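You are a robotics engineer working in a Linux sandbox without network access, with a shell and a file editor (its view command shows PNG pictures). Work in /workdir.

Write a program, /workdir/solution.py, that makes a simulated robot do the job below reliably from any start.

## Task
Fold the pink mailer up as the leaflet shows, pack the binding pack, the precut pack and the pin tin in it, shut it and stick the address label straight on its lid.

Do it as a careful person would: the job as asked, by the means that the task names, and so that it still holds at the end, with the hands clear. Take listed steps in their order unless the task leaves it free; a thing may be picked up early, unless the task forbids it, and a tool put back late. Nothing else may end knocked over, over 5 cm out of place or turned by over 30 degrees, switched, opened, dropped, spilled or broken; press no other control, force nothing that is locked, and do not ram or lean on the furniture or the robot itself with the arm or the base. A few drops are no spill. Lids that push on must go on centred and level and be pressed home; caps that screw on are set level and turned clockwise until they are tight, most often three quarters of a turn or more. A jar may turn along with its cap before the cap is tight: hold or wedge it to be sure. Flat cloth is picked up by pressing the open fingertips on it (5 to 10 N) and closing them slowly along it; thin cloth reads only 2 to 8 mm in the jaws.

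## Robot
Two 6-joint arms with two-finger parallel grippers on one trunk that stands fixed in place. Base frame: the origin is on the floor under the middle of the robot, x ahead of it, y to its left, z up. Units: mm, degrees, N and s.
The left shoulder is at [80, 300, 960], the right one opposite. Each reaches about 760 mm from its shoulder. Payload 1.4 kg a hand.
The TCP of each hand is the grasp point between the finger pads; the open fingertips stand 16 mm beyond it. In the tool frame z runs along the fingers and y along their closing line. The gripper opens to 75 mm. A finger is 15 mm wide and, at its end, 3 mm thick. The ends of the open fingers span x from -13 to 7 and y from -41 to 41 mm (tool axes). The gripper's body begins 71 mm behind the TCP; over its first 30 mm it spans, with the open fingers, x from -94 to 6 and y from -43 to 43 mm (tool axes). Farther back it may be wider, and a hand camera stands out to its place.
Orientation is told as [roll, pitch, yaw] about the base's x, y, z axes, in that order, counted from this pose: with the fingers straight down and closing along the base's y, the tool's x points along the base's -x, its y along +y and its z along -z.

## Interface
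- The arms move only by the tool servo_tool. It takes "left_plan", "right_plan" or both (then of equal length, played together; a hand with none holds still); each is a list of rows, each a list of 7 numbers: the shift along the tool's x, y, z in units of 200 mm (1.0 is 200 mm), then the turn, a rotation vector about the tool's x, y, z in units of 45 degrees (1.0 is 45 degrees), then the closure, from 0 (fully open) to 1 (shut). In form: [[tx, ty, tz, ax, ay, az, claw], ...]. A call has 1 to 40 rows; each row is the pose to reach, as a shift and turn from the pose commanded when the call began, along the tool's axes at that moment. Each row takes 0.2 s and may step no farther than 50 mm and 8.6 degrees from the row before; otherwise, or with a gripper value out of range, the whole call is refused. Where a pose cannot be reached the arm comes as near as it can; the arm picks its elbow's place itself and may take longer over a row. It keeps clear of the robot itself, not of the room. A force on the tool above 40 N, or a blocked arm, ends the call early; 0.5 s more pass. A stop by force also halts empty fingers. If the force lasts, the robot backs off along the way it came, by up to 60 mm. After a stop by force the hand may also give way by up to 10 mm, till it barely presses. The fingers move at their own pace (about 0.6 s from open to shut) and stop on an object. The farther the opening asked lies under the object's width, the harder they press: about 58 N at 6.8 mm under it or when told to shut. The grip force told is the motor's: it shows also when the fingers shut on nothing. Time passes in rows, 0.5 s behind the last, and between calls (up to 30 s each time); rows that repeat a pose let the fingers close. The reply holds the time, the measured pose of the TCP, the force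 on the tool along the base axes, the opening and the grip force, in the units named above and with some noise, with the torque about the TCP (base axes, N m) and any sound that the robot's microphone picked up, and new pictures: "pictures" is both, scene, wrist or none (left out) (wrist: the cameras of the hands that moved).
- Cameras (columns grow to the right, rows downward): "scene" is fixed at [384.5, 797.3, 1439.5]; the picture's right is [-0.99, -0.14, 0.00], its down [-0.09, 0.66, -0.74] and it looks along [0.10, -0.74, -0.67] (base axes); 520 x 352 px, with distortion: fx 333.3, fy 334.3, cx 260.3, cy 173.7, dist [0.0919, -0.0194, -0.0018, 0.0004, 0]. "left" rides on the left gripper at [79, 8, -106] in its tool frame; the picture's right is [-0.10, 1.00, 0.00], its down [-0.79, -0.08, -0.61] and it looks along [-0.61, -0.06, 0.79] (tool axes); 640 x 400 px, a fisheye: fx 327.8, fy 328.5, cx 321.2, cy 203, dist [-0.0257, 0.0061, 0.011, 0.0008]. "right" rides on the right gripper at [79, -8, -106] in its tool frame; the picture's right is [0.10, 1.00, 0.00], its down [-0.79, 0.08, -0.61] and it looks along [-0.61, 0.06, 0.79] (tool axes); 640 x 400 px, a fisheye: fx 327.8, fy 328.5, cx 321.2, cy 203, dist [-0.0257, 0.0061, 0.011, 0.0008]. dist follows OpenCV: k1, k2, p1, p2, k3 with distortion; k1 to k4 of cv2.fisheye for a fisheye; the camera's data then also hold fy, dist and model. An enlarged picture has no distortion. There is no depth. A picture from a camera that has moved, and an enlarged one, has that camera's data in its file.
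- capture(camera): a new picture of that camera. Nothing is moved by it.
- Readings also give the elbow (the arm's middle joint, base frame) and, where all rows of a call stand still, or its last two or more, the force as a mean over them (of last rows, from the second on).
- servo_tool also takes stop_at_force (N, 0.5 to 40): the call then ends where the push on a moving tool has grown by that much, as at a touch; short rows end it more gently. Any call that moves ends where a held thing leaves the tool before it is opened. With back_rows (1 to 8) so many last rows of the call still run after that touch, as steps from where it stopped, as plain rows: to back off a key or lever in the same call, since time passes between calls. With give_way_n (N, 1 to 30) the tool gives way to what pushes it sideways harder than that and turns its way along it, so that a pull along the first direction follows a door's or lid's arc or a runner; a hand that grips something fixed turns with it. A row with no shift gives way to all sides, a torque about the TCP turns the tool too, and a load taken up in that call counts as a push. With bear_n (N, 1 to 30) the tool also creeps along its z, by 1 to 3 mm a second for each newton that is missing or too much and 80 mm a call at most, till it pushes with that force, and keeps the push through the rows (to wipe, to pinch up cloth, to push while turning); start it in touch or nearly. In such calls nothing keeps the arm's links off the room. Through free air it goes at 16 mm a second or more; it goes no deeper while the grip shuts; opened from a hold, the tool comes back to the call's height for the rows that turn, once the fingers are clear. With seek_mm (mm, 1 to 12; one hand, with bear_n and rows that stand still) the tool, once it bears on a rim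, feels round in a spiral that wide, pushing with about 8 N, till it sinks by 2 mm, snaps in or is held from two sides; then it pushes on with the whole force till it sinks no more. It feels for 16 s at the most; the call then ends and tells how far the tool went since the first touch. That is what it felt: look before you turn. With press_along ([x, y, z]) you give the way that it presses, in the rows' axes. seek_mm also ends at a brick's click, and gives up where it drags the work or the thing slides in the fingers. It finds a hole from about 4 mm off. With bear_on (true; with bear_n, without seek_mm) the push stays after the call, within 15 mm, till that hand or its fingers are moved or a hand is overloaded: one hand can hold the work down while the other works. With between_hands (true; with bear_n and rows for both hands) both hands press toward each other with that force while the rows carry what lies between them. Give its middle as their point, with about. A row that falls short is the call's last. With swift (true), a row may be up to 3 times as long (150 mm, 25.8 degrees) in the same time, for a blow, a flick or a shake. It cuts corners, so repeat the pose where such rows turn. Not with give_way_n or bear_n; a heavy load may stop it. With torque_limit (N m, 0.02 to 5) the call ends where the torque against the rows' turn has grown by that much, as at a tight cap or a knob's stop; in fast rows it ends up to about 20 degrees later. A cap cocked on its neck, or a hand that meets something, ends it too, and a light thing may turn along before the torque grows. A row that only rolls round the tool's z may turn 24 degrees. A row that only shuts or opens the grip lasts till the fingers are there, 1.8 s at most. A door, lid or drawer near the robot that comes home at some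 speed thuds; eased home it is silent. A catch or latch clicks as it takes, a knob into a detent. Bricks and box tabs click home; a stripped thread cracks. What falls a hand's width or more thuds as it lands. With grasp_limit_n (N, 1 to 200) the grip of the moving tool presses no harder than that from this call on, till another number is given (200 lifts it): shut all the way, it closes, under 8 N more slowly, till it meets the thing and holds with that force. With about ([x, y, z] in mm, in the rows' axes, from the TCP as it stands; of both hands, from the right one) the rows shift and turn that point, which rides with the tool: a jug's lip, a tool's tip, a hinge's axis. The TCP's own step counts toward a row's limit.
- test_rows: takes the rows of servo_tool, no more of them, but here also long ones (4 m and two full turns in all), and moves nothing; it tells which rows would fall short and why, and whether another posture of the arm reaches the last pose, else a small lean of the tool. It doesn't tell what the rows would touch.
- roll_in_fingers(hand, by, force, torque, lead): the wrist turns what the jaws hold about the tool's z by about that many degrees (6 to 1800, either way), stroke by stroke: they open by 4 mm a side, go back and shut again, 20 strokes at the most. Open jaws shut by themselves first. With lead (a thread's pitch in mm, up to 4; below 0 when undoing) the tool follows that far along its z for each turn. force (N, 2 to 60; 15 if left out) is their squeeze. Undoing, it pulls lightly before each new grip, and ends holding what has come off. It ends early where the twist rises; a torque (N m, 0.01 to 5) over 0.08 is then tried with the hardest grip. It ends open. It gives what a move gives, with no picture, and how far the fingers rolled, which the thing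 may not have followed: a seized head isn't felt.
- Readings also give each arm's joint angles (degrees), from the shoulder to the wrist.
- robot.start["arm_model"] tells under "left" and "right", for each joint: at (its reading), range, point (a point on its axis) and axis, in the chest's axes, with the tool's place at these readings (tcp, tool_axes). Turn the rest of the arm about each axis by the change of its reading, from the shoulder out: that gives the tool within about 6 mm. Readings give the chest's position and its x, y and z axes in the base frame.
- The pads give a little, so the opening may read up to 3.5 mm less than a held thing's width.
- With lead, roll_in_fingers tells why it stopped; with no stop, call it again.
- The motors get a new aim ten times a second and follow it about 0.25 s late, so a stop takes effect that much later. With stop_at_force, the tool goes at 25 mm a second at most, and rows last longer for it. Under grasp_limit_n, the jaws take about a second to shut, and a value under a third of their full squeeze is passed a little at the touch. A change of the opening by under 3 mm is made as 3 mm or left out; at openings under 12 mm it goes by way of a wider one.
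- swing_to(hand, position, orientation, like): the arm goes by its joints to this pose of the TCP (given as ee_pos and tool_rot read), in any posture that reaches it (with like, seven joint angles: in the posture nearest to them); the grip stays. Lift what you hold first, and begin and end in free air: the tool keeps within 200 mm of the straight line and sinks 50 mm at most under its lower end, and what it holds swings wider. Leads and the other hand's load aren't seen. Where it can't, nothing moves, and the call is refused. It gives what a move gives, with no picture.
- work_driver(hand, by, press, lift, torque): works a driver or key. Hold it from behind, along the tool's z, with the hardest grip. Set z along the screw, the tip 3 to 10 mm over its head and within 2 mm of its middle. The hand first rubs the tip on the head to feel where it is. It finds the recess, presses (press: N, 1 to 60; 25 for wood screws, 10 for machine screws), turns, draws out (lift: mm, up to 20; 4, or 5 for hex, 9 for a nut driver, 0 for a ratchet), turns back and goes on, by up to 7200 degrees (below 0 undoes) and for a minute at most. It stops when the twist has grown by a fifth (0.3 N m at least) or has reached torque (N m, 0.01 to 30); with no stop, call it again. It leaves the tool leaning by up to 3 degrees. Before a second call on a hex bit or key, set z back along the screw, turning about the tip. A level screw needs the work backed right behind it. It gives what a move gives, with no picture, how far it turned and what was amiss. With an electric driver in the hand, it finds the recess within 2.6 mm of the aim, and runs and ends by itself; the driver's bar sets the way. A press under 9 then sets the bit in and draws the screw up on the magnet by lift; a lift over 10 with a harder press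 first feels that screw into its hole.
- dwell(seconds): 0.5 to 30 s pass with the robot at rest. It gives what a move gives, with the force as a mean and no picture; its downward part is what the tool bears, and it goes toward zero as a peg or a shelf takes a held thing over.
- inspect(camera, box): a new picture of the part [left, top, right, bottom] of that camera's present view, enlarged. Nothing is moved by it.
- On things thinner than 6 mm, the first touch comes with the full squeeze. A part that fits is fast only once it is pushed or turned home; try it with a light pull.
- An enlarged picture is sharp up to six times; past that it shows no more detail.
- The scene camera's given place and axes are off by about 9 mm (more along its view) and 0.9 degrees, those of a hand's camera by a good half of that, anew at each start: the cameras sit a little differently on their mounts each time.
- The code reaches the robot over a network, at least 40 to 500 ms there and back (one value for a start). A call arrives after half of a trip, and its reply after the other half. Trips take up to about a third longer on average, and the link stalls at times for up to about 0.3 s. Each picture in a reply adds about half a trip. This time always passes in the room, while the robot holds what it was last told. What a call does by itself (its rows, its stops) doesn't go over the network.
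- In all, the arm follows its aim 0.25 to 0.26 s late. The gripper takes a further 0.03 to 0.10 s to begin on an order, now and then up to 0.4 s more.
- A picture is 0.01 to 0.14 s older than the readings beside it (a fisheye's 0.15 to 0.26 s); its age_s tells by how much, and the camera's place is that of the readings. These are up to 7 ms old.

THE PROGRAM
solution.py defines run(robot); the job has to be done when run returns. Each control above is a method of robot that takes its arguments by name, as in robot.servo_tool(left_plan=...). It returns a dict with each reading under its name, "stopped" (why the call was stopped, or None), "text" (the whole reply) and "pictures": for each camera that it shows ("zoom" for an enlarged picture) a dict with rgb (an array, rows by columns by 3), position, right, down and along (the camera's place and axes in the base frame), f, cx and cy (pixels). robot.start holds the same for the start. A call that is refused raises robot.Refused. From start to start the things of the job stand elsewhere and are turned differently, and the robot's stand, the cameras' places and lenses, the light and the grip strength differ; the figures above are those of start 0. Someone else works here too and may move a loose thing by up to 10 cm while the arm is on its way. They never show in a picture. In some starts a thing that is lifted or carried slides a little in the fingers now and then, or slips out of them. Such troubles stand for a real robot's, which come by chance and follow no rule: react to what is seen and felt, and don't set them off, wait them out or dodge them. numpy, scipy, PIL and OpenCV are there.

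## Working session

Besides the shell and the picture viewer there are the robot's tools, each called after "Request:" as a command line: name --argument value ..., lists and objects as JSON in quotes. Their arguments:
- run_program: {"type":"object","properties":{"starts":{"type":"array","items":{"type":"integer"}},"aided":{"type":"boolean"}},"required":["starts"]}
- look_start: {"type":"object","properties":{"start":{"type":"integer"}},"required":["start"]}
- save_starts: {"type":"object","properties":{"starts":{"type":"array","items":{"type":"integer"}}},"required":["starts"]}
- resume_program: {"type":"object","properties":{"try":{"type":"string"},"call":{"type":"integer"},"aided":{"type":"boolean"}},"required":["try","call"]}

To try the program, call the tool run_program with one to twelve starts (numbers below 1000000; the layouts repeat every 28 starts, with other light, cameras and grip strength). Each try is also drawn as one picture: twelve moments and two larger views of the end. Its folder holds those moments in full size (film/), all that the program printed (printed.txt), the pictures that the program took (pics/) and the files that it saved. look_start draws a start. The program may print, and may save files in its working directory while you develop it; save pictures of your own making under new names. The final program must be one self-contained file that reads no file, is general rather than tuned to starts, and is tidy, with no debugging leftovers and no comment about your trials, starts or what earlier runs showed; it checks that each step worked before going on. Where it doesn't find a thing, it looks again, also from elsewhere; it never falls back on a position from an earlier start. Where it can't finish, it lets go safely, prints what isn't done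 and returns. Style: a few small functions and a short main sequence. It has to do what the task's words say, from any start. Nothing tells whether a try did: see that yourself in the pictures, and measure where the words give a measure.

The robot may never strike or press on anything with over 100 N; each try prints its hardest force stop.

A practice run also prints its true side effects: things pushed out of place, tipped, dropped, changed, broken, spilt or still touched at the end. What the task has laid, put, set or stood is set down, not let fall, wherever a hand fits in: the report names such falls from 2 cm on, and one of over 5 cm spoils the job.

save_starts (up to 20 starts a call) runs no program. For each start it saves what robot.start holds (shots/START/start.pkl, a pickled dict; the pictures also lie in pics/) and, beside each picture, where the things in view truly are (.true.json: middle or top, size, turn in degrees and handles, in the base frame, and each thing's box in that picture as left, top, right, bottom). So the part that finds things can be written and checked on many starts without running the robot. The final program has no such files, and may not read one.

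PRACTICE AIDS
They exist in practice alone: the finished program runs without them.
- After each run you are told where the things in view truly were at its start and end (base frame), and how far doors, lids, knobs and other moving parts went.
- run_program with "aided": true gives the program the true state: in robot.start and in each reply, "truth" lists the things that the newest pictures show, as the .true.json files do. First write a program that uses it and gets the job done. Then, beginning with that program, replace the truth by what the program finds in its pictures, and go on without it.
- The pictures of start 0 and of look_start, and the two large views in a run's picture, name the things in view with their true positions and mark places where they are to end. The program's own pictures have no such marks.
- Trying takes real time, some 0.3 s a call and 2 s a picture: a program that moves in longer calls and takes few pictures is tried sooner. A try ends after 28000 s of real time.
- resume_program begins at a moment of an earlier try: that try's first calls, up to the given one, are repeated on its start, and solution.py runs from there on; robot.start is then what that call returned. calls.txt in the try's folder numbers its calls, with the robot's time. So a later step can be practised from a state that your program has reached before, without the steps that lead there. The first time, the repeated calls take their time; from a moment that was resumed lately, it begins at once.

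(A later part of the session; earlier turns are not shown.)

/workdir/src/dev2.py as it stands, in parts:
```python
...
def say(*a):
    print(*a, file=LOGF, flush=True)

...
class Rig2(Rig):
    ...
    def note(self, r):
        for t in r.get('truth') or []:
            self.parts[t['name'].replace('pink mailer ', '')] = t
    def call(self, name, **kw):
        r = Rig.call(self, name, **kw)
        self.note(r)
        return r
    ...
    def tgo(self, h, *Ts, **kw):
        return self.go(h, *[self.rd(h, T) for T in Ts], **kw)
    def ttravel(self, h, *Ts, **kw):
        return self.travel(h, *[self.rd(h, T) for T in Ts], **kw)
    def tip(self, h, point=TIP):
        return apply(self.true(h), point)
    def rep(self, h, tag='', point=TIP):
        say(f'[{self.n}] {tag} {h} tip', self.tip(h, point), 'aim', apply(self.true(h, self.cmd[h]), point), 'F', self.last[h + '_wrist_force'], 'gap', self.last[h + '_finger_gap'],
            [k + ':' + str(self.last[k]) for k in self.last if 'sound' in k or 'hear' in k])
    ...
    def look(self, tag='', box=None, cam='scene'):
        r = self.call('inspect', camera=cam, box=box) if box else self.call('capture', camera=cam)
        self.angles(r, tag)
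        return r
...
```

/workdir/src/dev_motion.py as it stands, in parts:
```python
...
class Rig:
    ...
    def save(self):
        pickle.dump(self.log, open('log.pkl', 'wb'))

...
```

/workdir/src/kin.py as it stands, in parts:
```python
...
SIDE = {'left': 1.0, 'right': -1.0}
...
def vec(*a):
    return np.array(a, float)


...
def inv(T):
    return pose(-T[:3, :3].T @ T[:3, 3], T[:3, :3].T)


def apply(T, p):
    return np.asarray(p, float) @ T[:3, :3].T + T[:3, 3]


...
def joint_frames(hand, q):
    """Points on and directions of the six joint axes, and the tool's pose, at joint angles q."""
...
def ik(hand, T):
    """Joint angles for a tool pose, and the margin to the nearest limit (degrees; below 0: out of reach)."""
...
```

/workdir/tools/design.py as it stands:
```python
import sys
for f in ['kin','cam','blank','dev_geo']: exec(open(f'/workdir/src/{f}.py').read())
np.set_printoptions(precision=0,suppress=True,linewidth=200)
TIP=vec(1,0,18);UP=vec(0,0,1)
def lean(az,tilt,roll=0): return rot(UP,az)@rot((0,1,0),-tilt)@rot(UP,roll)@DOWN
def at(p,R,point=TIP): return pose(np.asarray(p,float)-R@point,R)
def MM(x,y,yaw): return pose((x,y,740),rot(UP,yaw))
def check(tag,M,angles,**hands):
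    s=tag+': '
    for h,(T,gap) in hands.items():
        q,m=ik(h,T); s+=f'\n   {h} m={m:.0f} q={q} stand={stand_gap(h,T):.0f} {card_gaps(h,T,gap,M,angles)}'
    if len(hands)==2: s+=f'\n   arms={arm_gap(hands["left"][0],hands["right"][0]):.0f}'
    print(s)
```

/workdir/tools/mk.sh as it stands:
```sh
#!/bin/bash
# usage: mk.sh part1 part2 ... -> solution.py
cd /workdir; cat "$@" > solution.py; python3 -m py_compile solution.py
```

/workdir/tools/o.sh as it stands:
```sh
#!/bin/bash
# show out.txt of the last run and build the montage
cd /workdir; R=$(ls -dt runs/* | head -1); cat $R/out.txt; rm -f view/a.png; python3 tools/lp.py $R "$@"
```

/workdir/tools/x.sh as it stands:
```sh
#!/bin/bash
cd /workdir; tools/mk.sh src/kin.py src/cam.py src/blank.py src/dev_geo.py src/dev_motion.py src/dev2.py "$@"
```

View /workdir/view/a.png

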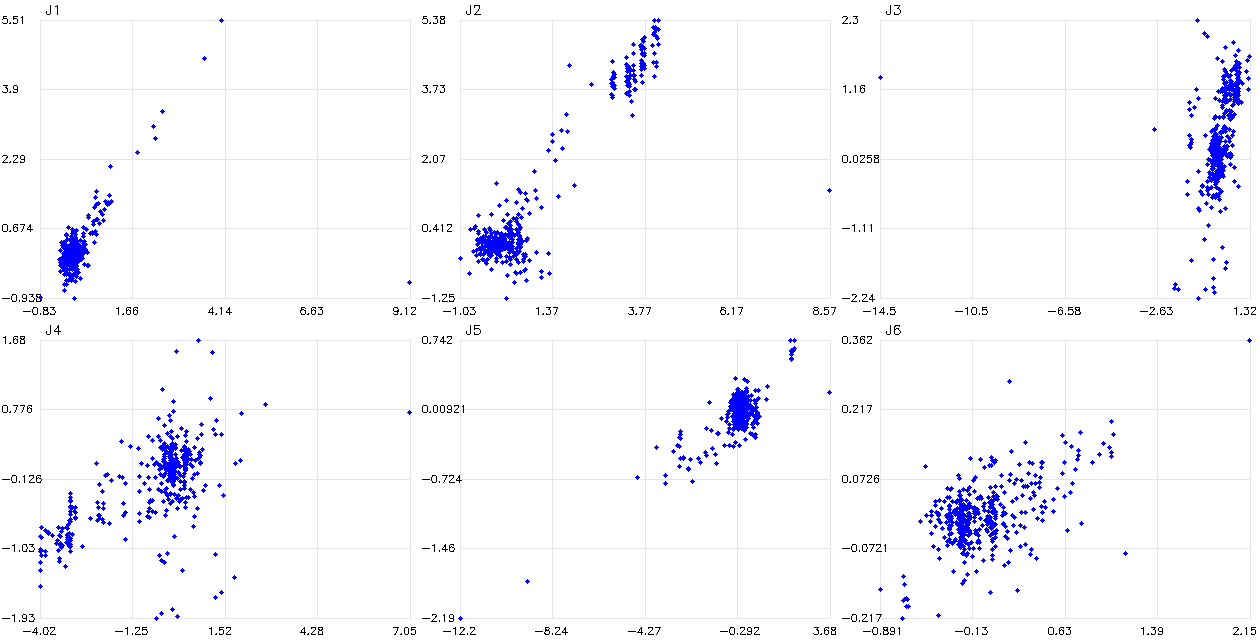

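```bash
cd /workdir
cat >> src/dev2.py <<'EOF'

STIFF = vec(80, 80, 80, 15, 10, 10)

def load(h, T, force, point=TIP):
    """The pose to aim at so that the soft arm, with the tool at T, pushes with this force at this point of the tool."""
    q = ik(h, T)[0]
    P_, A_, _ = joint_frames(h, q)
    torque = (A_ * np.cross((apply(T, point) - P_) / 1000, force)).sum(1)
    return joint_frames(h, q + np.degrees(torque / STIFF))[2]

def low_point(R, gap):
    e = vec(1, gap / 2, 18)
    return e * (1, -1, 1) if (R @ e)[2] > (R @ (e * (1, -1, 1)))[2] else e
EOF
cat > exp/e11.py <<'EOF'
def run(robot):
    g = Rig2(robot, 19)
    B = [190, 150, 350, 310]
    try:
        M = g.M(); W = lambda *p: apply(M, p); D = lambda *p: M[:3, :3] @ vec(*p)
        az = g.parts['pink mailer']['yaw'] + 90
        R = lean(90, 35, -45)
        g.ttravel('left', at(W(-80, -130, 150), lean(az, 7, -90)), claw=0.6)
        g.ttravel('right', at(W(0, 20, 80), R), claw=1)
        H = at(W(0, 20, 3), R)
        g.tgo('right', at(W(0, 20, 15), R), H, load('right', H, (0, 0, -15)), step=10, hold=1); g.rep('right')
        g.look('held', None, 'left'); M = g.M()
        gap, u, L = 30, -25, 61.3
        Rl = lambda t: lean(az, t, -90)
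        e = low_point(Rl(20), gap)
        A = lambda v, z, t: at(W(u, v, z), Rl(t), e)
        def arc(a, N, f):
            c, s = np.cos(np.radians(a)), np.sin(np.radians(a))
            return load('left', A(-58.5 - L * c, L * s, 7), D(0, N * c + f * s, -N * s + f * c), e)
        g.ttravel('left', A(-128, 70, 7), claw=1 - gap / 75)
        g.tgo('left', A(-128, 15, 7), load('left', A(-128, 0, 7), (0, 0, -1.5), e), step=10); g.rep('left', 'down', e)
        g.tgo('left', arc(0, 7, -1.5), step=8, hold=1); g.rep('left', 'pushed', e); g.look('', None, 'left')
        g.tgo('left', *[arc(a, 6, 1) for a in range(0, 46, 5)]); g.rep('left', 'up', e); g.look('', None, 'left')
        g.tgo('left', A(-125, 55, 7), step=10, hold=2); g.look('off', None, 'left')
        g.tgo('left', A(-135, 55, 7), A(-135, 6, 15), step=10); g.look('before', None, 'left')
        for v, z, t in ((-105, 10, 20), (-85, 25, 20), (-73, 38, 20)):
            g.tgo('left', A(v, z, t), step=8, hold=2); g.rep('left', (v, z), e); say('   local', apply(inv(M), g.tip('left', e))); g.look('', None, 'left')
        g.look('', B)
    finally:
        g.save()
EOF
tools/x.sh exp/e11.py
```

```text
(no output)
```

Request:
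run_program --starts '[19]' --aided true

```text
start 19: the program ran to its end; ended at 33 s after 21 calls; force stops 0; side effects: swap box is still touched; swap box front is still touched; picture: runs/017_start19/film.png
truly, at the start (base frame, mm): pink mailer middle [411.0, 90.0, 741.0], turned -89.0 degrees; binding pack middle [485.0, -311.0, 748.0], turned 176.0 degrees; pink mailer inside top [415.0, 90.0, 742.0], turned -89.0 degrees; precut pack middle [427.0, 412.0, 748.0], turned -58.0 degrees; pin tin middle [625.0, 305.0, 748.0], turned 48.0 degrees; address label middle [595.0, -123.0, 815.0], turned -109.0 degrees; pink mailer left front ear middle [321.0, 205.0, 741.0], turned to -0.0 degrees (shut 90.0, open 0.0); pink mailer right front ear middle [324.0, -28.0, 741.0], turned to -0.0 degrees (shut 90.0, open 0.0); pink mailer left outer wall middle [409.0, 214.0, 741.0], turned to -0.0 degrees (shut 90.0, open 0.0); pink mailer left wall top middle [409.0, 247.0, 741.0], turned to 0.0 degrees (shut 90.0, open 0.0); pink mailer right wall top middle [413.0, -68.0, 741.0], turned to 0.0 degrees (shut 90.0, open 0.0); pink mailer right inner wall middle [413.0, -101.0, 741.0], turned to 0.0 degrees (shut 90.0, open 0.0); pink mailer front wall middle [321.0, 88.0, 741.0], turned to 0.0 degrees (shut 90.0, open 0.0); pink mailer right outer wall middle [412.0, -35.0, 741.0], turned to -0.0 degrees (shut 90.0, open 0.0); pink mailer left inner wall middle [408.0, 280.0, 741.0], turned to 0.0 degrees (shut 90.0, open 0.0); pink mailer left back ear middle [497.0, 208.0, 741.0], turned to 0.0 degrees (shut 90.0, open 0.0)
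truly, at the end (base frame, mm): pink mailer middle [415.0, 89.0, 741.0], turned -91.0 degrees; binding pack middle [485.0, -311.0, 748.0], turned 176.0 degrees; pink mailer inside top [419.0, 89.0, 742.0], turned -91.0 degrees; precut pack middle [427.0, 412.0, 748.0], turned -58.0 degrees; pin tin middle [625.0, 305.0, 748.0], turned 48.0 degrees; address label middle [595.0, -123.0, 815.0], turned -109.0 degrees; pink mailer front wall middle [330.0, 90.0, 756.0], turned to 29.6 degrees (shut 90.0, open 0.0); pink mailer back wall middle [505.0, 88.0, 741.0], turned to 0.0 degrees (shut 90.0, open 0.0); pink mailer left front ear middle [333.0, 207.0, 756.0], turned to 0.0 degrees (shut 90.0, open 0.0); pink mailer right outer wall middle [414.0, -35.0, 741.0], turned to 0.0 degrees (shut 90.0, open 0.0); pink mailer right back ear middle [502.0, -29.0, 741.0], turned to 0.0 degrees (shut 90.0, open 0.0); pink mailer left outer wall middle [417.0, 214.0, 741.0], turned to 0.0 degrees (shut 90.0, open 0.0); pink mailer right front ear middle [330.0, -27.0, 756.0], turned to 0.0 degrees (shut 90.0, open 0.0); pink mailer right wall top middle [414.0, -69.0, 741.0], turned to -0.0 degrees (shut 90.0, open 0.0); pink mailer left back ear middle [505.0, 205.0, 741.0], turned to 0.0 degrees (shut 90.0, open 0.0); pink mailer lid middle [593.0, 87.0, 741.0], turned to -0.0 degrees (shut 90.0, open 0.0)
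truly, parts that move: pink mailer left front ear turns from 90 (shut) to 0 (open) degrees: -0 at the start, -0 to -0 on the way, 0 at the end; pink mailer right front ear turns from 90 (shut) to 0 (open) degrees: -0 at the start, -0 to -0 on the way, 0 at the end; pink mailer left outer wall turns from 90 (shut) to 0 (open) degrees: -0 at the start, -0 to -0 on the way, 0 at the end; pink mailer left wall top turns from 90 (shut) to 0 (open) degrees: 0 at the start, 0 to 0 on the way, 0 at the end; pink mailer right wall top turns from 90 (shut) to 0 (open) degrees: 0 at the start, 0 to 0 on the way, -0 at the end; pink mailer right inner wall turns from 90 (shut) to 0 (open) degrees: 0 at the start, 0 to 0 on the way, 0 at the end; pink mailer front wall turns from 90 (shut) to 0 (open) degrees: 0 at the start, 0 to 35.7 on the way, 29.6 at the end; pink mailer right outer wall turns from 90 (shut) to 0 (open) degrees: -0 at the start, -0 to -0 on the way, 0 at the end
```

```bash
cd /workdir && tools/o.sh 5 0.45
```

```text
[3]  right tip [430.8  86.5 742.2] aim [400.8  41.3 673.3] F [-0.6, -0.8, 16.6] gap 0.0 []
[4] held [([411.0, 90.0, 741.0], -89.0, 0)] {}
[6] down left tip [281.  112.  740.6] aim [280.7 113.3 737.9] F [0.1, 1.0, 1.5] gap 29.6 []
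[7] pushed left tip [298.8 113.  741.6] aim [330.  104.4 749.6] F [-4.9, 0.7, -1.0] gap 30.0 []
[8]  [([415.0, 89.0, 741.0], -90.0, 0)] {'front wall': 0.2}
[9] up left tip [309.5 113.5 776.3] aim [332.6 109.2 785.2] F [-4.0, -0.6, -0.6] gap 30.0 []
[10]  [([415.0, 89.0, 741.0], -90.0, 0)] {'front wall': 35.7}
[12] off [([415.0, 89.0, 741.0], -90.0, 0)] {'front wall': 12.6}
[14] before [([415.0, 89.0, 741.0], -90.0, 0)] {'front wall': 11.4}
[15] (-105, 10) left tip [300.7 113.1 750. ] aim [305.6 113.1 749.9] F [-1.0, -0.7, 0.1] gap 29.6 []
   local [ -25.1 -109.9   10. ]
[16]  [([415.0, 89.0, 741.0], -90.0, 0)] {'front wall': 11.5}
[17] (-85, 25) left tip [303.4 113.4 756.4] aim [325.6 113.5 764.9] F [-4.5, -0.8, -0.2] gap 30.0 []
   local [ -25.3 -107.1   16.4]
[18]  [([415.0, 89.0, 741.0], -90.0, 0)] {'front wall': 18.3}
[19] (-73, 38) left tip [308.7 114.2 766.8] aim [337.6 113.7 777.9] F [-6.5, -1.5, 0.8] gap 30.0 []
   local [ -25.9 -101.8   26.8]
[20]  [([415.0, 89.0, 741.0], -91.0, 0)] {'front wall': 29.6}
[21]  [([415.0, 89.0, 741.0], -91.0, 0)] {'front wall': 29.6}
9 (1440, 360)
```

View /workdir/view/a.png

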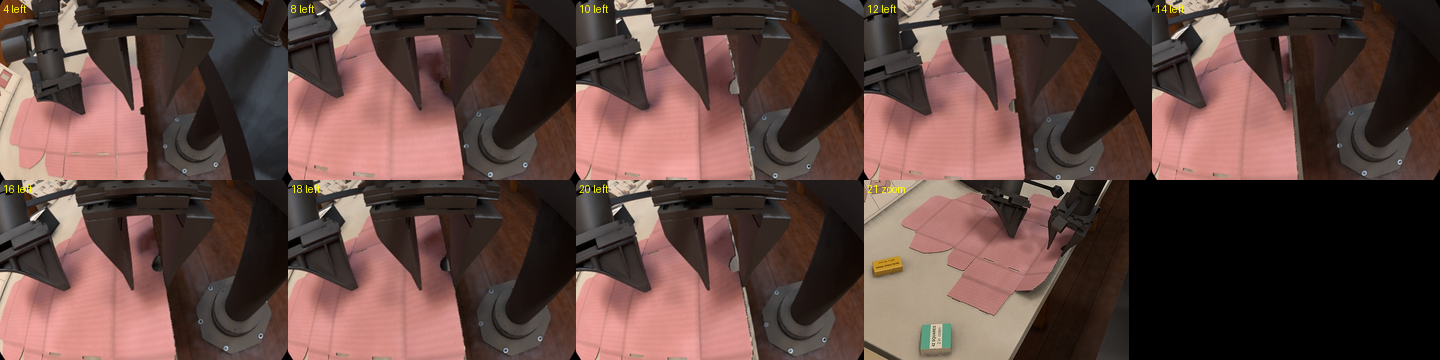

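```bash
cd /workdir && cat >> src/dev2.py <<'EOF'

def resume(g, run, n):
    import glob
    L = pickle.load(open(glob.glob(f'/workdir/runs/{run:03d}_*')[0] + '/log.pkl', 'rb'))
    L = [e for e in L if e[0] <= n]
    for e in L:
        g.note(e[3])
        for h in SIDE:
            if h + '_plan' in e[2] and e[1] == 'servo_tool': g.claw[h] = e[2][h + '_plan'][-1][6]
    g.cmd = {h: L[-1][4][h].copy() for h in SIDE}
    g.log = [(e[0], e[1], e[2], {k: v for k, v in e[3].items() if k != 'pictures'}, e[4]) for e in L]
    g.n = n
EOF
cat > exp/e12.py <<'EOF'
def run(robot):
    g = Rig2(robot, 19); resume(g, 17, 21)
    B = [190, 150, 350, 310]
    try:
        M = g.M(); W = lambda *p: apply(M, p); D = lambda *p: M[:3, :3] @ vec(*p)
        az = g.parts['pink mailer']['yaw'] + 90
        gap, u, L = 30, -25, 61.3
        Rl = lambda t: lean(az, t, -90)
        e = low_point(Rl(20), gap)
        def A(a, r, t, pt):
            return at(W(u, -58.5 - r * np.cos(np.radians(a)), 1 + r * np.sin(np.radians(a))), Rl(t), pt)
        g.tgo('left', A(30, 52, 20, e), A(45, 48, 22, e), A(60, 44, 22, e), A(68, 42, 22, e), step=8, hold=2); g.rep('left', '', e); g.look('', None, 'left')
        g.tgo('left', A(68, 42, 22, TIP), claw=1, hold=4); g.rep('left'); g.look('gripped', None, 'left')
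        R = lean(90, 35, -45)
        g.tgo('right', at(W(0, 20, 5), R), at(W(0, 20, 30), R), at(W(150, 20, 120), R)); g.look('alone', B)
        for top in (90, 105, 120, 135):
            g.tgo('left', *[A(a, 42, 90 - a, TIP) for a in np.linspace(top - 22, top, 5)], hold=3); g.rep('left'); g.look(f'at {top}', B)
            g.tgo('left', A(top - 24, 42, 90 - top + 24, TIP), hold=1)
            g.tgo('left', A(top - 24, 42, 90 - top + 24, TIP), claw=0.6, hold=4); g.look('free', None, 'left')
            g.tgo('left', A(top - 24, 42, 90 - top + 24, TIP), claw=1, hold=4)
        g.tgo('left', A(111, 42, -21, TIP), claw=0.6, hold=4); g.call('dwell', seconds=30); g.look('30 s', B)
    finally:
        g.save()
EOF
tools/x.sh exp/e12.py
```

```text
(no output)
```

Request:
resume_program --try "017_start19" --call 21 --aided true

```text
start 19: the program ran to its end; ended at 105 s after 33 calls; force stops 0; side effects: none; picture: runs/018_start19/film.png
truly, at the start (base frame, mm): pink mailer middle [411.0, 90.0, 741.0], turned -89.0 degrees; binding pack middle [485.0, -311.0, 748.0], turned 176.0 degrees; pink mailer inside top [415.0, 90.0, 742.0], turned -89.0 degrees; precut pack middle [427.0, 412.0, 748.0], turned -58.0 degrees; pin tin middle [625.0, 305.0, 748.0], turned 48.0 degrees; address label middle [595.0, -123.0, 815.0], turned -109.0 degrees; pink mailer left front ear middle [321.0, 205.0, 741.0], turned to -0.0 degrees (shut 90.0, open 0.0); pink mailer right front ear middle [324.0, -28.0, 741.0], turned to -0.0 degrees (shut 90.0, open 0.0); pink mailer left outer wall middle [409.0, 214.0, 741.0], turned to -0.0 degrees (shut 90.0, open 0.0); pink mailer left wall top middle [409.0, 247.0, 741.0], turned to 0.0 degrees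 (shut 90.0, open 0.0); pink mailer right wall top middle [413.0, -68.0, 741.0], turned to 0.0 degrees (shut 90.0, open 0.0); pink mailer right inner wall middle [413.0, -101.0, 741.0], turned to 0.0 degrees (shut 90.0, open 0.0); pink mailer front wall middle [321.0, 88.0, 741.0], turned to 0.0 degrees (shut 90.0, open 0.0); pink mailer right outer wall middle [412.0, -35.0, 741.0], turned to -0.0 degrees (shut 90.0, open 0.0); pink mailer left inner wall middle [408.0, 280.0, 741.0], turned to 0.0 degrees (shut 90.0, open 0.0); pink mailer left back ear middle [497.0, 208.0, 741.0], turned to 0.0 degrees (shut 90.0, open 0.0)
truly, at the end (base frame, mm): pink mailer middle [441.0, 89.0, 741.0], turned -91.0 degrees; binding pack middle [485.0, -311.0, 748.0], turned 176.0 degrees; pink mailer inside top [445.0, 89.0, 742.0], turned -91.0 degrees; precut pack middle [427.0, 412.0, 748.0], turned -58.0 degrees; pin tin middle [625.0, 305.0, 748.0], turned 48.0 degrees; address label middle [595.0, -123.0, 815.0], turned -109.0 degrees; pink mailer front wall middle [360.0, 91.0, 762.0], turned to 42.6 degrees (shut 90.0, open 0.0); pink mailer left front ear middle [363.0, 208.0, 761.0], turned to 0.0 degrees (shut 90.0, open 0.0); pink mailer left outer wall middle [443.0, 214.0, 741.0], turned to 0.2 degrees (shut 90.0, open 0.0); pink mailer right wall top middle [437.0, -69.0, 741.0], turned to -0.0 degrees (shut 90.0, open 0.0); pink mailer right inner wall middle [437.0, -102.0, 741.0], turned to -0.0 degrees (shut 90.0, open 0.0); pink mailer right outer wall middle [438.0, -35.0, 741.0], turned to 0.0 degrees (shut 90.0, open 0.0); pink mailer right front ear middle [358.0, -26.0, 761.0], turned to 0.0 degrees (shut 90.0, open 0.0); pink mailer left wall top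 middle [444.0, 247.0, 741.0], turned to -0.0 degrees (shut 90.0, open 0.0); pink mailer back wall middle [530.0, 87.0, 741.0], turned to -0.0 degrees (shut 90.0, open 0.0); pink mailer right back ear middle [526.0, -30.0, 741.0], turned to 0.1 degrees (shut 90.0, open 0.0)
truly, parts that move: pink mailer left front ear turns from 90 (shut) to 0 (open) degrees: -0 at the start, -0 to -0 on the way, 0 at the end; pink mailer right front ear turns from 90 (shut) to 0 (open) degrees: -0 at the start, -0 to -0 on the way, 0 at the end; pink mailer left outer wall turns from 90 (shut) to 0 (open) degrees: -0 at the start, -0 to 0.5 on the way, 0.2 at the end; pink mailer left wall top turns from 90 (shut) to 0 (open) degrees: 0 at the start, 0 to 0 on the way, -0 at the end; pink mailer right wall top turns from 90 (shut) to 0 (open) degrees: 0 at the start, 0 to 0 on the way, -0 at the end; pink mailer right inner wall turns from 90 (shut) to 0 (open) degrees: 0 at the start, 0 to 0 on the way, -0 at the end; pink mailer front wall turns from 90 (shut) to 0 (open) degrees: 0 at the start, 0 to 87.6 on the way, 42.6 at the end; pink mailer right outer wall turns from 90 (shut) to 0 (open) degrees: -0 at the start, -0 to -0 on the way, 0 at the end
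  short: ['left hand out of reach, approached as far as the arm can: row 8 (row 8: joint 4 at its end (1 is at the shoulder); short by 3.0 mm and 2.0 degrees)']
  stopped: None
  short: ['left hand out of reach, approached as far as the arm can: row 5 (row 5: joint 4 at its end (1 is at the shoulder); short by 6.0 mm and 7.0 degrees)']
  stopped: None
```

```bash
cd /workdir && tools/o.sh 6 0.4
```

```text
[22]  left tip [316.6 117.2 771.9] aim [341.2 115.3 779.9] F [-5.0, -0.3, 1.9] gap 30.0 []
[23]  [([417.0, 89.0, 741.0], -92.0, 0)] {'front wall': 37.7, 'right back ear': 0.1}
[24]  left tip [343.9 117.1 788. ] aim [341.2 115.3 779.9] F [-1.5, -0.4, 6.6] gap 1.6 []
[25] gripped [([419.0, 89.0, 741.0], -92.0, 0)] {'front wall': 66.2, 'right back ear': 0.1, 'left back ear': 0.1}
[27] alone [([419.0, 89.0, 741.0], -92.0, 0)] {'front wall': 66.2, 'right back ear': 0.1}
[28]  left tip [361.5 116.4 791.5] aim [357.  115.  782.9] F [-1.5, 0.1, 1.8] gap 1.6 []
[29] at 90 [([420.0, 89.0, 741.0], -91.0, 0)] {'front wall': 87.6, 'left outer wall': 0.2, 'right back ear': 0.1}
[32] free [([427.0, 89.0, 741.0], -91.0, 0)] {'front wall': 44.4, 'left outer wall': 0.5, 'right back ear': 0.1}
[34]  left tip [373.6 115.  798.6] aim [367.9 114.8 781.5] F [-1.8, -0.3, 6.1] gap 1.6 []
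[35] at 105 [([441.0, 89.0, 741.0], -91.0, 0)] {'front wall': 81.4, 'left outer wall': 0.2, 'right back ear': 0.1}
[38] free [([441.0, 89.0, 741.0], -91.0, 0)] {'front wall': 44.1, 'left outer wall': 0.2, 'right back ear': 0.1}
[40]  left tip [374.9 115.2 780.1] aim [374.9 115.2 780.1] F [2.3, -1.7, -0.5] gap 0.0 []
[41] at 120 [([444.0, 89.0, 741.0], -91.0, 0)] {'front wall': 44.1, 'left outer wall': 0.2, 'right back ear': 0.1}
[44] free [([441.0, 89.0, 741.0], -91.0, 0)] {'front wall': 42.6, 'left outer wall': 0.2, 'right back ear': 0.1}
  UNREACH left [ 28.8  72.8  41.4  96.6  74.9 -66.4] -8.577965512763
  UNREACH left [ 27.8  88.3  13.8 114.2  73.3 -68.7] -26.24597945643461
  UNREACH left [ 27.   90.4  13.8 117.8  71.9 -70.9] -29.763253134846877
[46]  left tip [373.8 116.5 776.8] aim [373.8 116.5 776.8] F [-2.0, 1.7, 1.1] gap 0.0 []
[47] at 135 [([441.0, 89.0, 741.0], -91.0, 0)] {'front wall': 42.6, 'left outer wall': 0.2, 'right back ear': 0.1}
[50] free [([441.0, 89.0, 741.0], -91.0, 0)] {'front wall': 42.6, 'left outer wall': 0.2, 'right back ear': 0.1}
[54] 30 s [([441.0, 89.0, 741.0], -91.0, 0)] {'front wall': 42.6, 'left outer wall': 0.2, 'right back ear': 0.1}
12 (1536, 320)
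```

View /workdir/view/a.png

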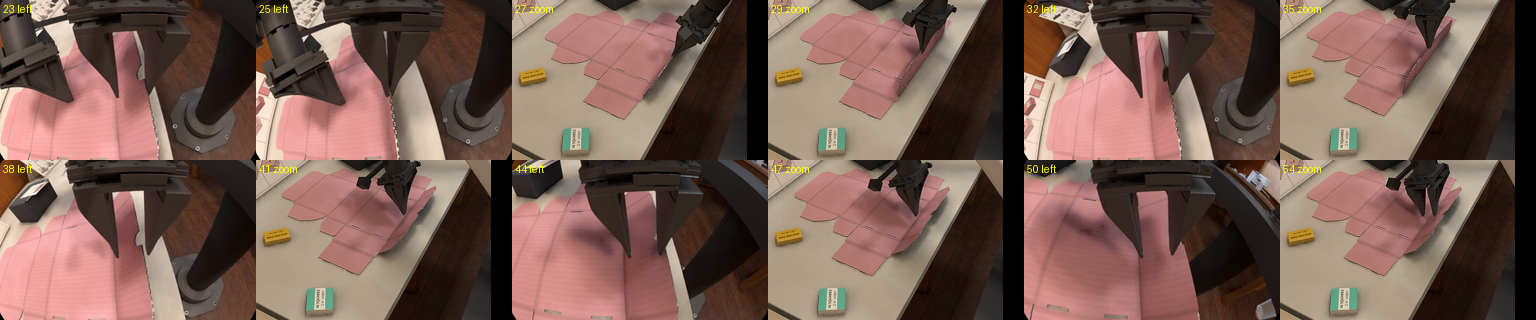

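```bash
cd /workdir
cat > exp/e13.py <<'EOF'
def run(robot):
    g = Rig2(robot, 19); resume(g, 18, 54)
    B = [190, 150, 350, 310]
    try:
        M = g.M(); W = lambda *p: apply(M, p); D = lambda *p: M[:3, :3] @ vec(*p)
        az = g.parts['pink mailer']['yaw'] + 90
        Rl = lean(az, 30, -90)
        u = -35
        g.tgo('left', at(W(u, -60, 100), lean(az, 0, -90)), at(W(u, -140, 100), Rl), claw=1)
        R = lean(80, 40, -45)
        g.ttravel('right', at(W(0, 30, 80), R), claw=1)
        H = at(W(0, 30, 3), R)
        g.tgo('right', at(W(0, 30, 15), R), H, load('right', H, (0, 0, -15)), step=10, hold=1); g.rep('right')
        def A(a, r, f=0):
            c, s = np.cos(np.radians(a)), np.sin(np.radians(a))
            return load('left', at(W(u, -58.5 - r * c - 4 * s, 1 + r * s - 4 * c), Rl), D(0, f * s, f * c))
        g.tgo('left', at(W(u, -130, 15), Rl), A(25, 42), A(40, 42), step=12)
        a0 = 40
        for top, wait in ((110, 0), (110, 30), (135, 0), (155, 0), (178, 0), (178, 30)):
            g.tgo('left', *[A(a, 42, 1) for a in np.linspace(a0, top, 12)], hold=2); g.rep('left'); g.look(f'at {top}', B)
            if wait: g.call('dwell', seconds=wait); g.rep('left')
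            g.tgo('left', *[A(a, 42) for a in np.linspace(top, 40, 12)], hold=2); g.look('free', B)
        g.call('dwell', seconds=30); g.look('30 s', B)
    finally:
        g.save()
EOF
tools/x.sh exp/e13.py
```

```text
(no output)
```

Request:
resume_program --try "018_start19" --call 54 --aided true

```text
start 19: the program ran to its end; ended at 255 s after 32 calls; force stops 0; side effects: swap box is still touched; swap box right front ear is still touched; picture: runs/019_start19/film.png
truly, at the start (base frame, mm): pink mailer middle [411.0, 90.0, 741.0], turned -89.0 degrees; binding pack middle [485.0, -311.0, 748.0], turned 176.0 degrees; pink mailer inside top [415.0, 90.0, 742.0], turned -89.0 degrees; precut pack middle [427.0, 412.0, 748.0], turned -58.0 degrees; pin tin middle [625.0, 305.0, 748.0], turned 48.0 degrees; address label middle [595.0, -123.0, 815.0], turned -109.0 degrees; pink mailer left front ear middle [321.0, 205.0, 741.0], turned to -0.0 degrees (shut 90.0, open 0.0); pink mailer right front ear middle [324.0, -28.0, 741.0], turned to -0.0 degrees (shut 90.0, open 0.0); pink mailer left outer wall middle [409.0, 214.0, 741.0], turned to -0.0 degrees (shut 90.0, open 0.0); pink mailer left wall top middle [409.0, 247.0, 741.0], turned to 0.0 degrees (shut 90.0, open 0.0); pink mailer right wall top middle [413.0, -68.0, 741.0], turned to 0.0 degrees (shut 90.0, open 0.0); pink mailer right inner wall middle [413.0, -101.0, 741.0], turned to 0.0 degrees (shut 90.0, open 0.0); pink mailer front wall middle [321.0, 88.0, 741.0], turned to 0.0 degrees (shut 90.0, open 0.0); pink mailer right outer wall middle [412.0, -35.0, 741.0], turned to -0.0 degrees (shut 90.0, open 0.0); pink mailer left inner wall middle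 [408.0, 280.0, 741.0], turned to 0.0 degrees (shut 90.0, open 0.0); pink mailer left back ear middle [497.0, 208.0, 741.0], turned to 0.0 degrees (shut 90.0, open 0.0)
truly, at the end (base frame, mm): pink mailer middle [442.0, 90.0, 741.0], turned -91.0 degrees; binding pack middle [485.0, -311.0, 748.0], turned 176.0 degrees; pink mailer inside top [446.0, 89.0, 742.0], turned -91.0 degrees; precut pack middle [427.0, 412.0, 748.0], turned -58.0 degrees; pin tin middle [625.0, 305.0, 748.0], turned 48.0 degrees; address label middle [595.0, -123.0, 815.0], turned -109.0 degrees; pink mailer front wall middle [410.0, 90.0, 756.0], turned to 151.1 degrees (shut 90.0, open 0.0); pink mailer back wall middle [532.0, 87.0, 741.0], turned to 0.0 degrees (shut 90.0, open 0.0); pink mailer left front ear middle [403.0, 199.0, 772.0], turned to -47.3 degrees (shut 90.0, open 0.0); pink mailer right outer wall middle [439.0, -35.0, 741.0], turned to 0.1 degrees (shut 90.0, open 0.0); pink mailer right front ear middle [397.0, -17.0, 773.0], turned to -50.3 degrees (shut 90.0, open 0.0); pink mailer right back ear middle [527.0, -29.0, 741.0], turned to 0.1 degrees (shut 90.0, open 0.0); pink mailer left outer wall middle [445.0, 214.0, 741.0], turned to 0.1 degrees (shut 90.0, open 0.0); pink mailer right wall top middle [438.0, -68.0, 741.0], turned to 0.0 degrees (shut 90.0, open 0.0); pink mailer left back ear middle [533.0, 204.0, 741.0], turned to 0.4 degrees (shut 90.0, open 0.0); pink mailer lid middle [620.0, 85.0, 741.0], turned to -0.1 degrees (shut 90.0, open 0.0)
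truly, parts that move: pink mailer left front ear turns from 90 (shut) to 0 (open) degrees: -0 at the start, -77 to -0 on the way, -47.3 at the end; pink mailer right front ear turns from 90 (shut) to 0 (open) degrees: -0 at the start, -77 to -0 on the way, -50.3 at the end; pink mailer left outer wall turns from 90 (shut) to 0 (open) degrees: -0 at the start, -0 to 0.5 on the way, 0.1 at the end; pink mailer left wall top turns from 90 (shut) to 0 (open) degrees: 0 at the start, 0 to 0 on the way, -0 at the end; pink mailer right wall top turns from 90 (shut) to 0 (open) degrees: 0 at the start, 0 to 0 on the way, 0 at the end; pink mailer right inner wall turns from 90 (shut) to 0 (open) degrees: 0 at the start, 0 to 0 on the way, -0 at the end; pink mailer front wall turns from 90 (shut) to 0 (open) degrees: 0 at the start, 0 to 163.1 on the way, 151.1 at the end; pink mailer right outer wall turns from 90 (shut) to 0 (open) degrees: -0 at the start, -0 to 0.1 on the way, 0.1 at the end
```

```bash
cd /workdir && tools/o.sh 7 0.5
```

```text
[57]  right tip [470.2  85.2 742.7] aim [431.   36.4 662.9] F [-2.2, -2.1, 18.3] gap 0.0 []
[59]  left tip [386.4 126.3 777.5] aim [397.  123.9 783.5] F [-2.6, 0.5, 1.8] gap 0.0 []
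[60] at 110 [([441.0, 89.0, 741.0], -91.0, 0)] {'front wall': 95.1, 'right back ear': 0.1, 'left outer wall': 0.2, 'right front ear': -0.5, 'left back ear': 0.5}
[62] free [([441.0, 89.0, 741.0], -91.0, 0)] {'front wall': 49.5, 'right back ear': 0.1, 'left outer wall': 0.2, 'left back ear': 0.5, 'right front ear': -1.2}
[63]  left tip [387.9 125.7 778.4] aim [397.  123.9 783.5] F [-3.3, 0.5, 0.8] gap 0.0 []
[64] at 110 [([441.0, 89.0, 741.0], -91.0, 0)] {'front wall': 97.7, 'right back ear': 0.1, 'left outer wall': 0.2, 'right front ear': -5.2, 'left back ear': 0.5}
[65]  left tip [388.6 125.7 778.5] aim [397.  123.9 783.5] F [-2.5, 0.9, 2.5] gap 0.0 []
[67] free [([441.0, 89.0, 741.0], -91.0, 0)] {'front wall': 57.0, 'right back ear': 0.1, 'left outer wall': 0.2, 'right front ear': -1.4, 'left back ear': 0.5}
[68]  left tip [392.5 128.5 763.2] aim [411.1 124.2 773.2] F [-5.2, 0.5, 1.6] gap 0.0 []
[69] at 135 [([441.0, 89.0, 741.0], -91.0, 0)] {'front wall': 113.7, 'left outer wall': 0.2, 'right back ear': 0.1, 'right front ear': -30.7, 'left back ear': 0.5}
[71] free [([441.0, 89.0, 741.0], -91.0, 0)] {'front wall': 73.5, 'right back ear': 0.1, 'left outer wall': 0.2, 'right front ear': -12.7, 'left back ear': 0.5}
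[72]  left tip [406.1 126.7 760.4] aim [418.6 124.6 760.5] F [-5.7, 0.4, 6.1] gap 0.0 []
[73] at 155 [([441.0, 89.0, 741.0], -91.0, 0)] {'front wall': 142.4, 'left front ear': -8.9, 'right back ear': 0.1, 'right front ear': -56.4, 'left back ear': 0.5}
[75] free [([441.0, 89.0, 741.0], -91.0, 0)] {'front wall': 81.6, 'left front ear': -0.7, 'right back ear': 0.1, 'right front ear': -27.4, 'left back ear': 0.5}
[76]  left tip [415.1 125.4 756.3] aim [421.8 125.1 743. ] F [-7.8, 0.3, 12.1] gap 0.0 []
[77] at 178 [([441.0, 89.0, 741.0], -91.0, 0)] {'front wall': 158.3, 'left front ear': -56.2, 'left outer wall': 0.1, 'right front ear': -57.6, 'right outer wall': 0.1, 'right back ear': 0.1, 'left back ear': 0.5}
[79] free [([441.0, 89.0, 741.0], -91.0, 0)] {'front wall': 151.0, 'left front ear': -43.7, 'right outer wall': 0.1, 'right front ear': -49.3, 'right back ear': 0.1, 'left outer wall': 0.1, 'left back ear': 0.5, 'lid': -0.1}
[80]  left tip [418.1 124.2 754.5] aim [421.8 125.1 743. ] F [-7.6, 1.0, 11.2] gap 0.0 []
[81] at 178 [([442.0, 89.0, 741.0], -91.0, 0)] {'front wall': 162.6, 'left front ear': -72.8, 'left outer wall': 0.1, 'right front ear': -72.8, 'right outer wall': 0.1, 'right back ear': 0.1, 'left back ear': 0.5}
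[82]  left tip [418.6 124.2 754.2] aim [421.8 125.1 743. ] F [-7.0, 1.2, 11.3] gap 0.0 []
[84] free [([442.0, 89.0, 741.0], -91.0, 0)] {'front wall': 151.3, 'left front ear': -47.6, 'right outer wall': 0.1, 'right front ear': -50.4, 'right back ear': 0.1, 'left outer wall': 0.1, 'left back ear': 0.5, 'lid': -0.1}
[86] 30 s [([442.0, 90.0, 741.0], -91.0, 0)] {'front wall': 151.1, 'left front ear': -47.3, 'right outer wall': 0.1, 'right front ear': -50.3, 'right back ear': 0.1, 'left outer wall': 0.1, 'left back ear': 0.4, 'lid': -0.1}
13 (2058, 400)
```

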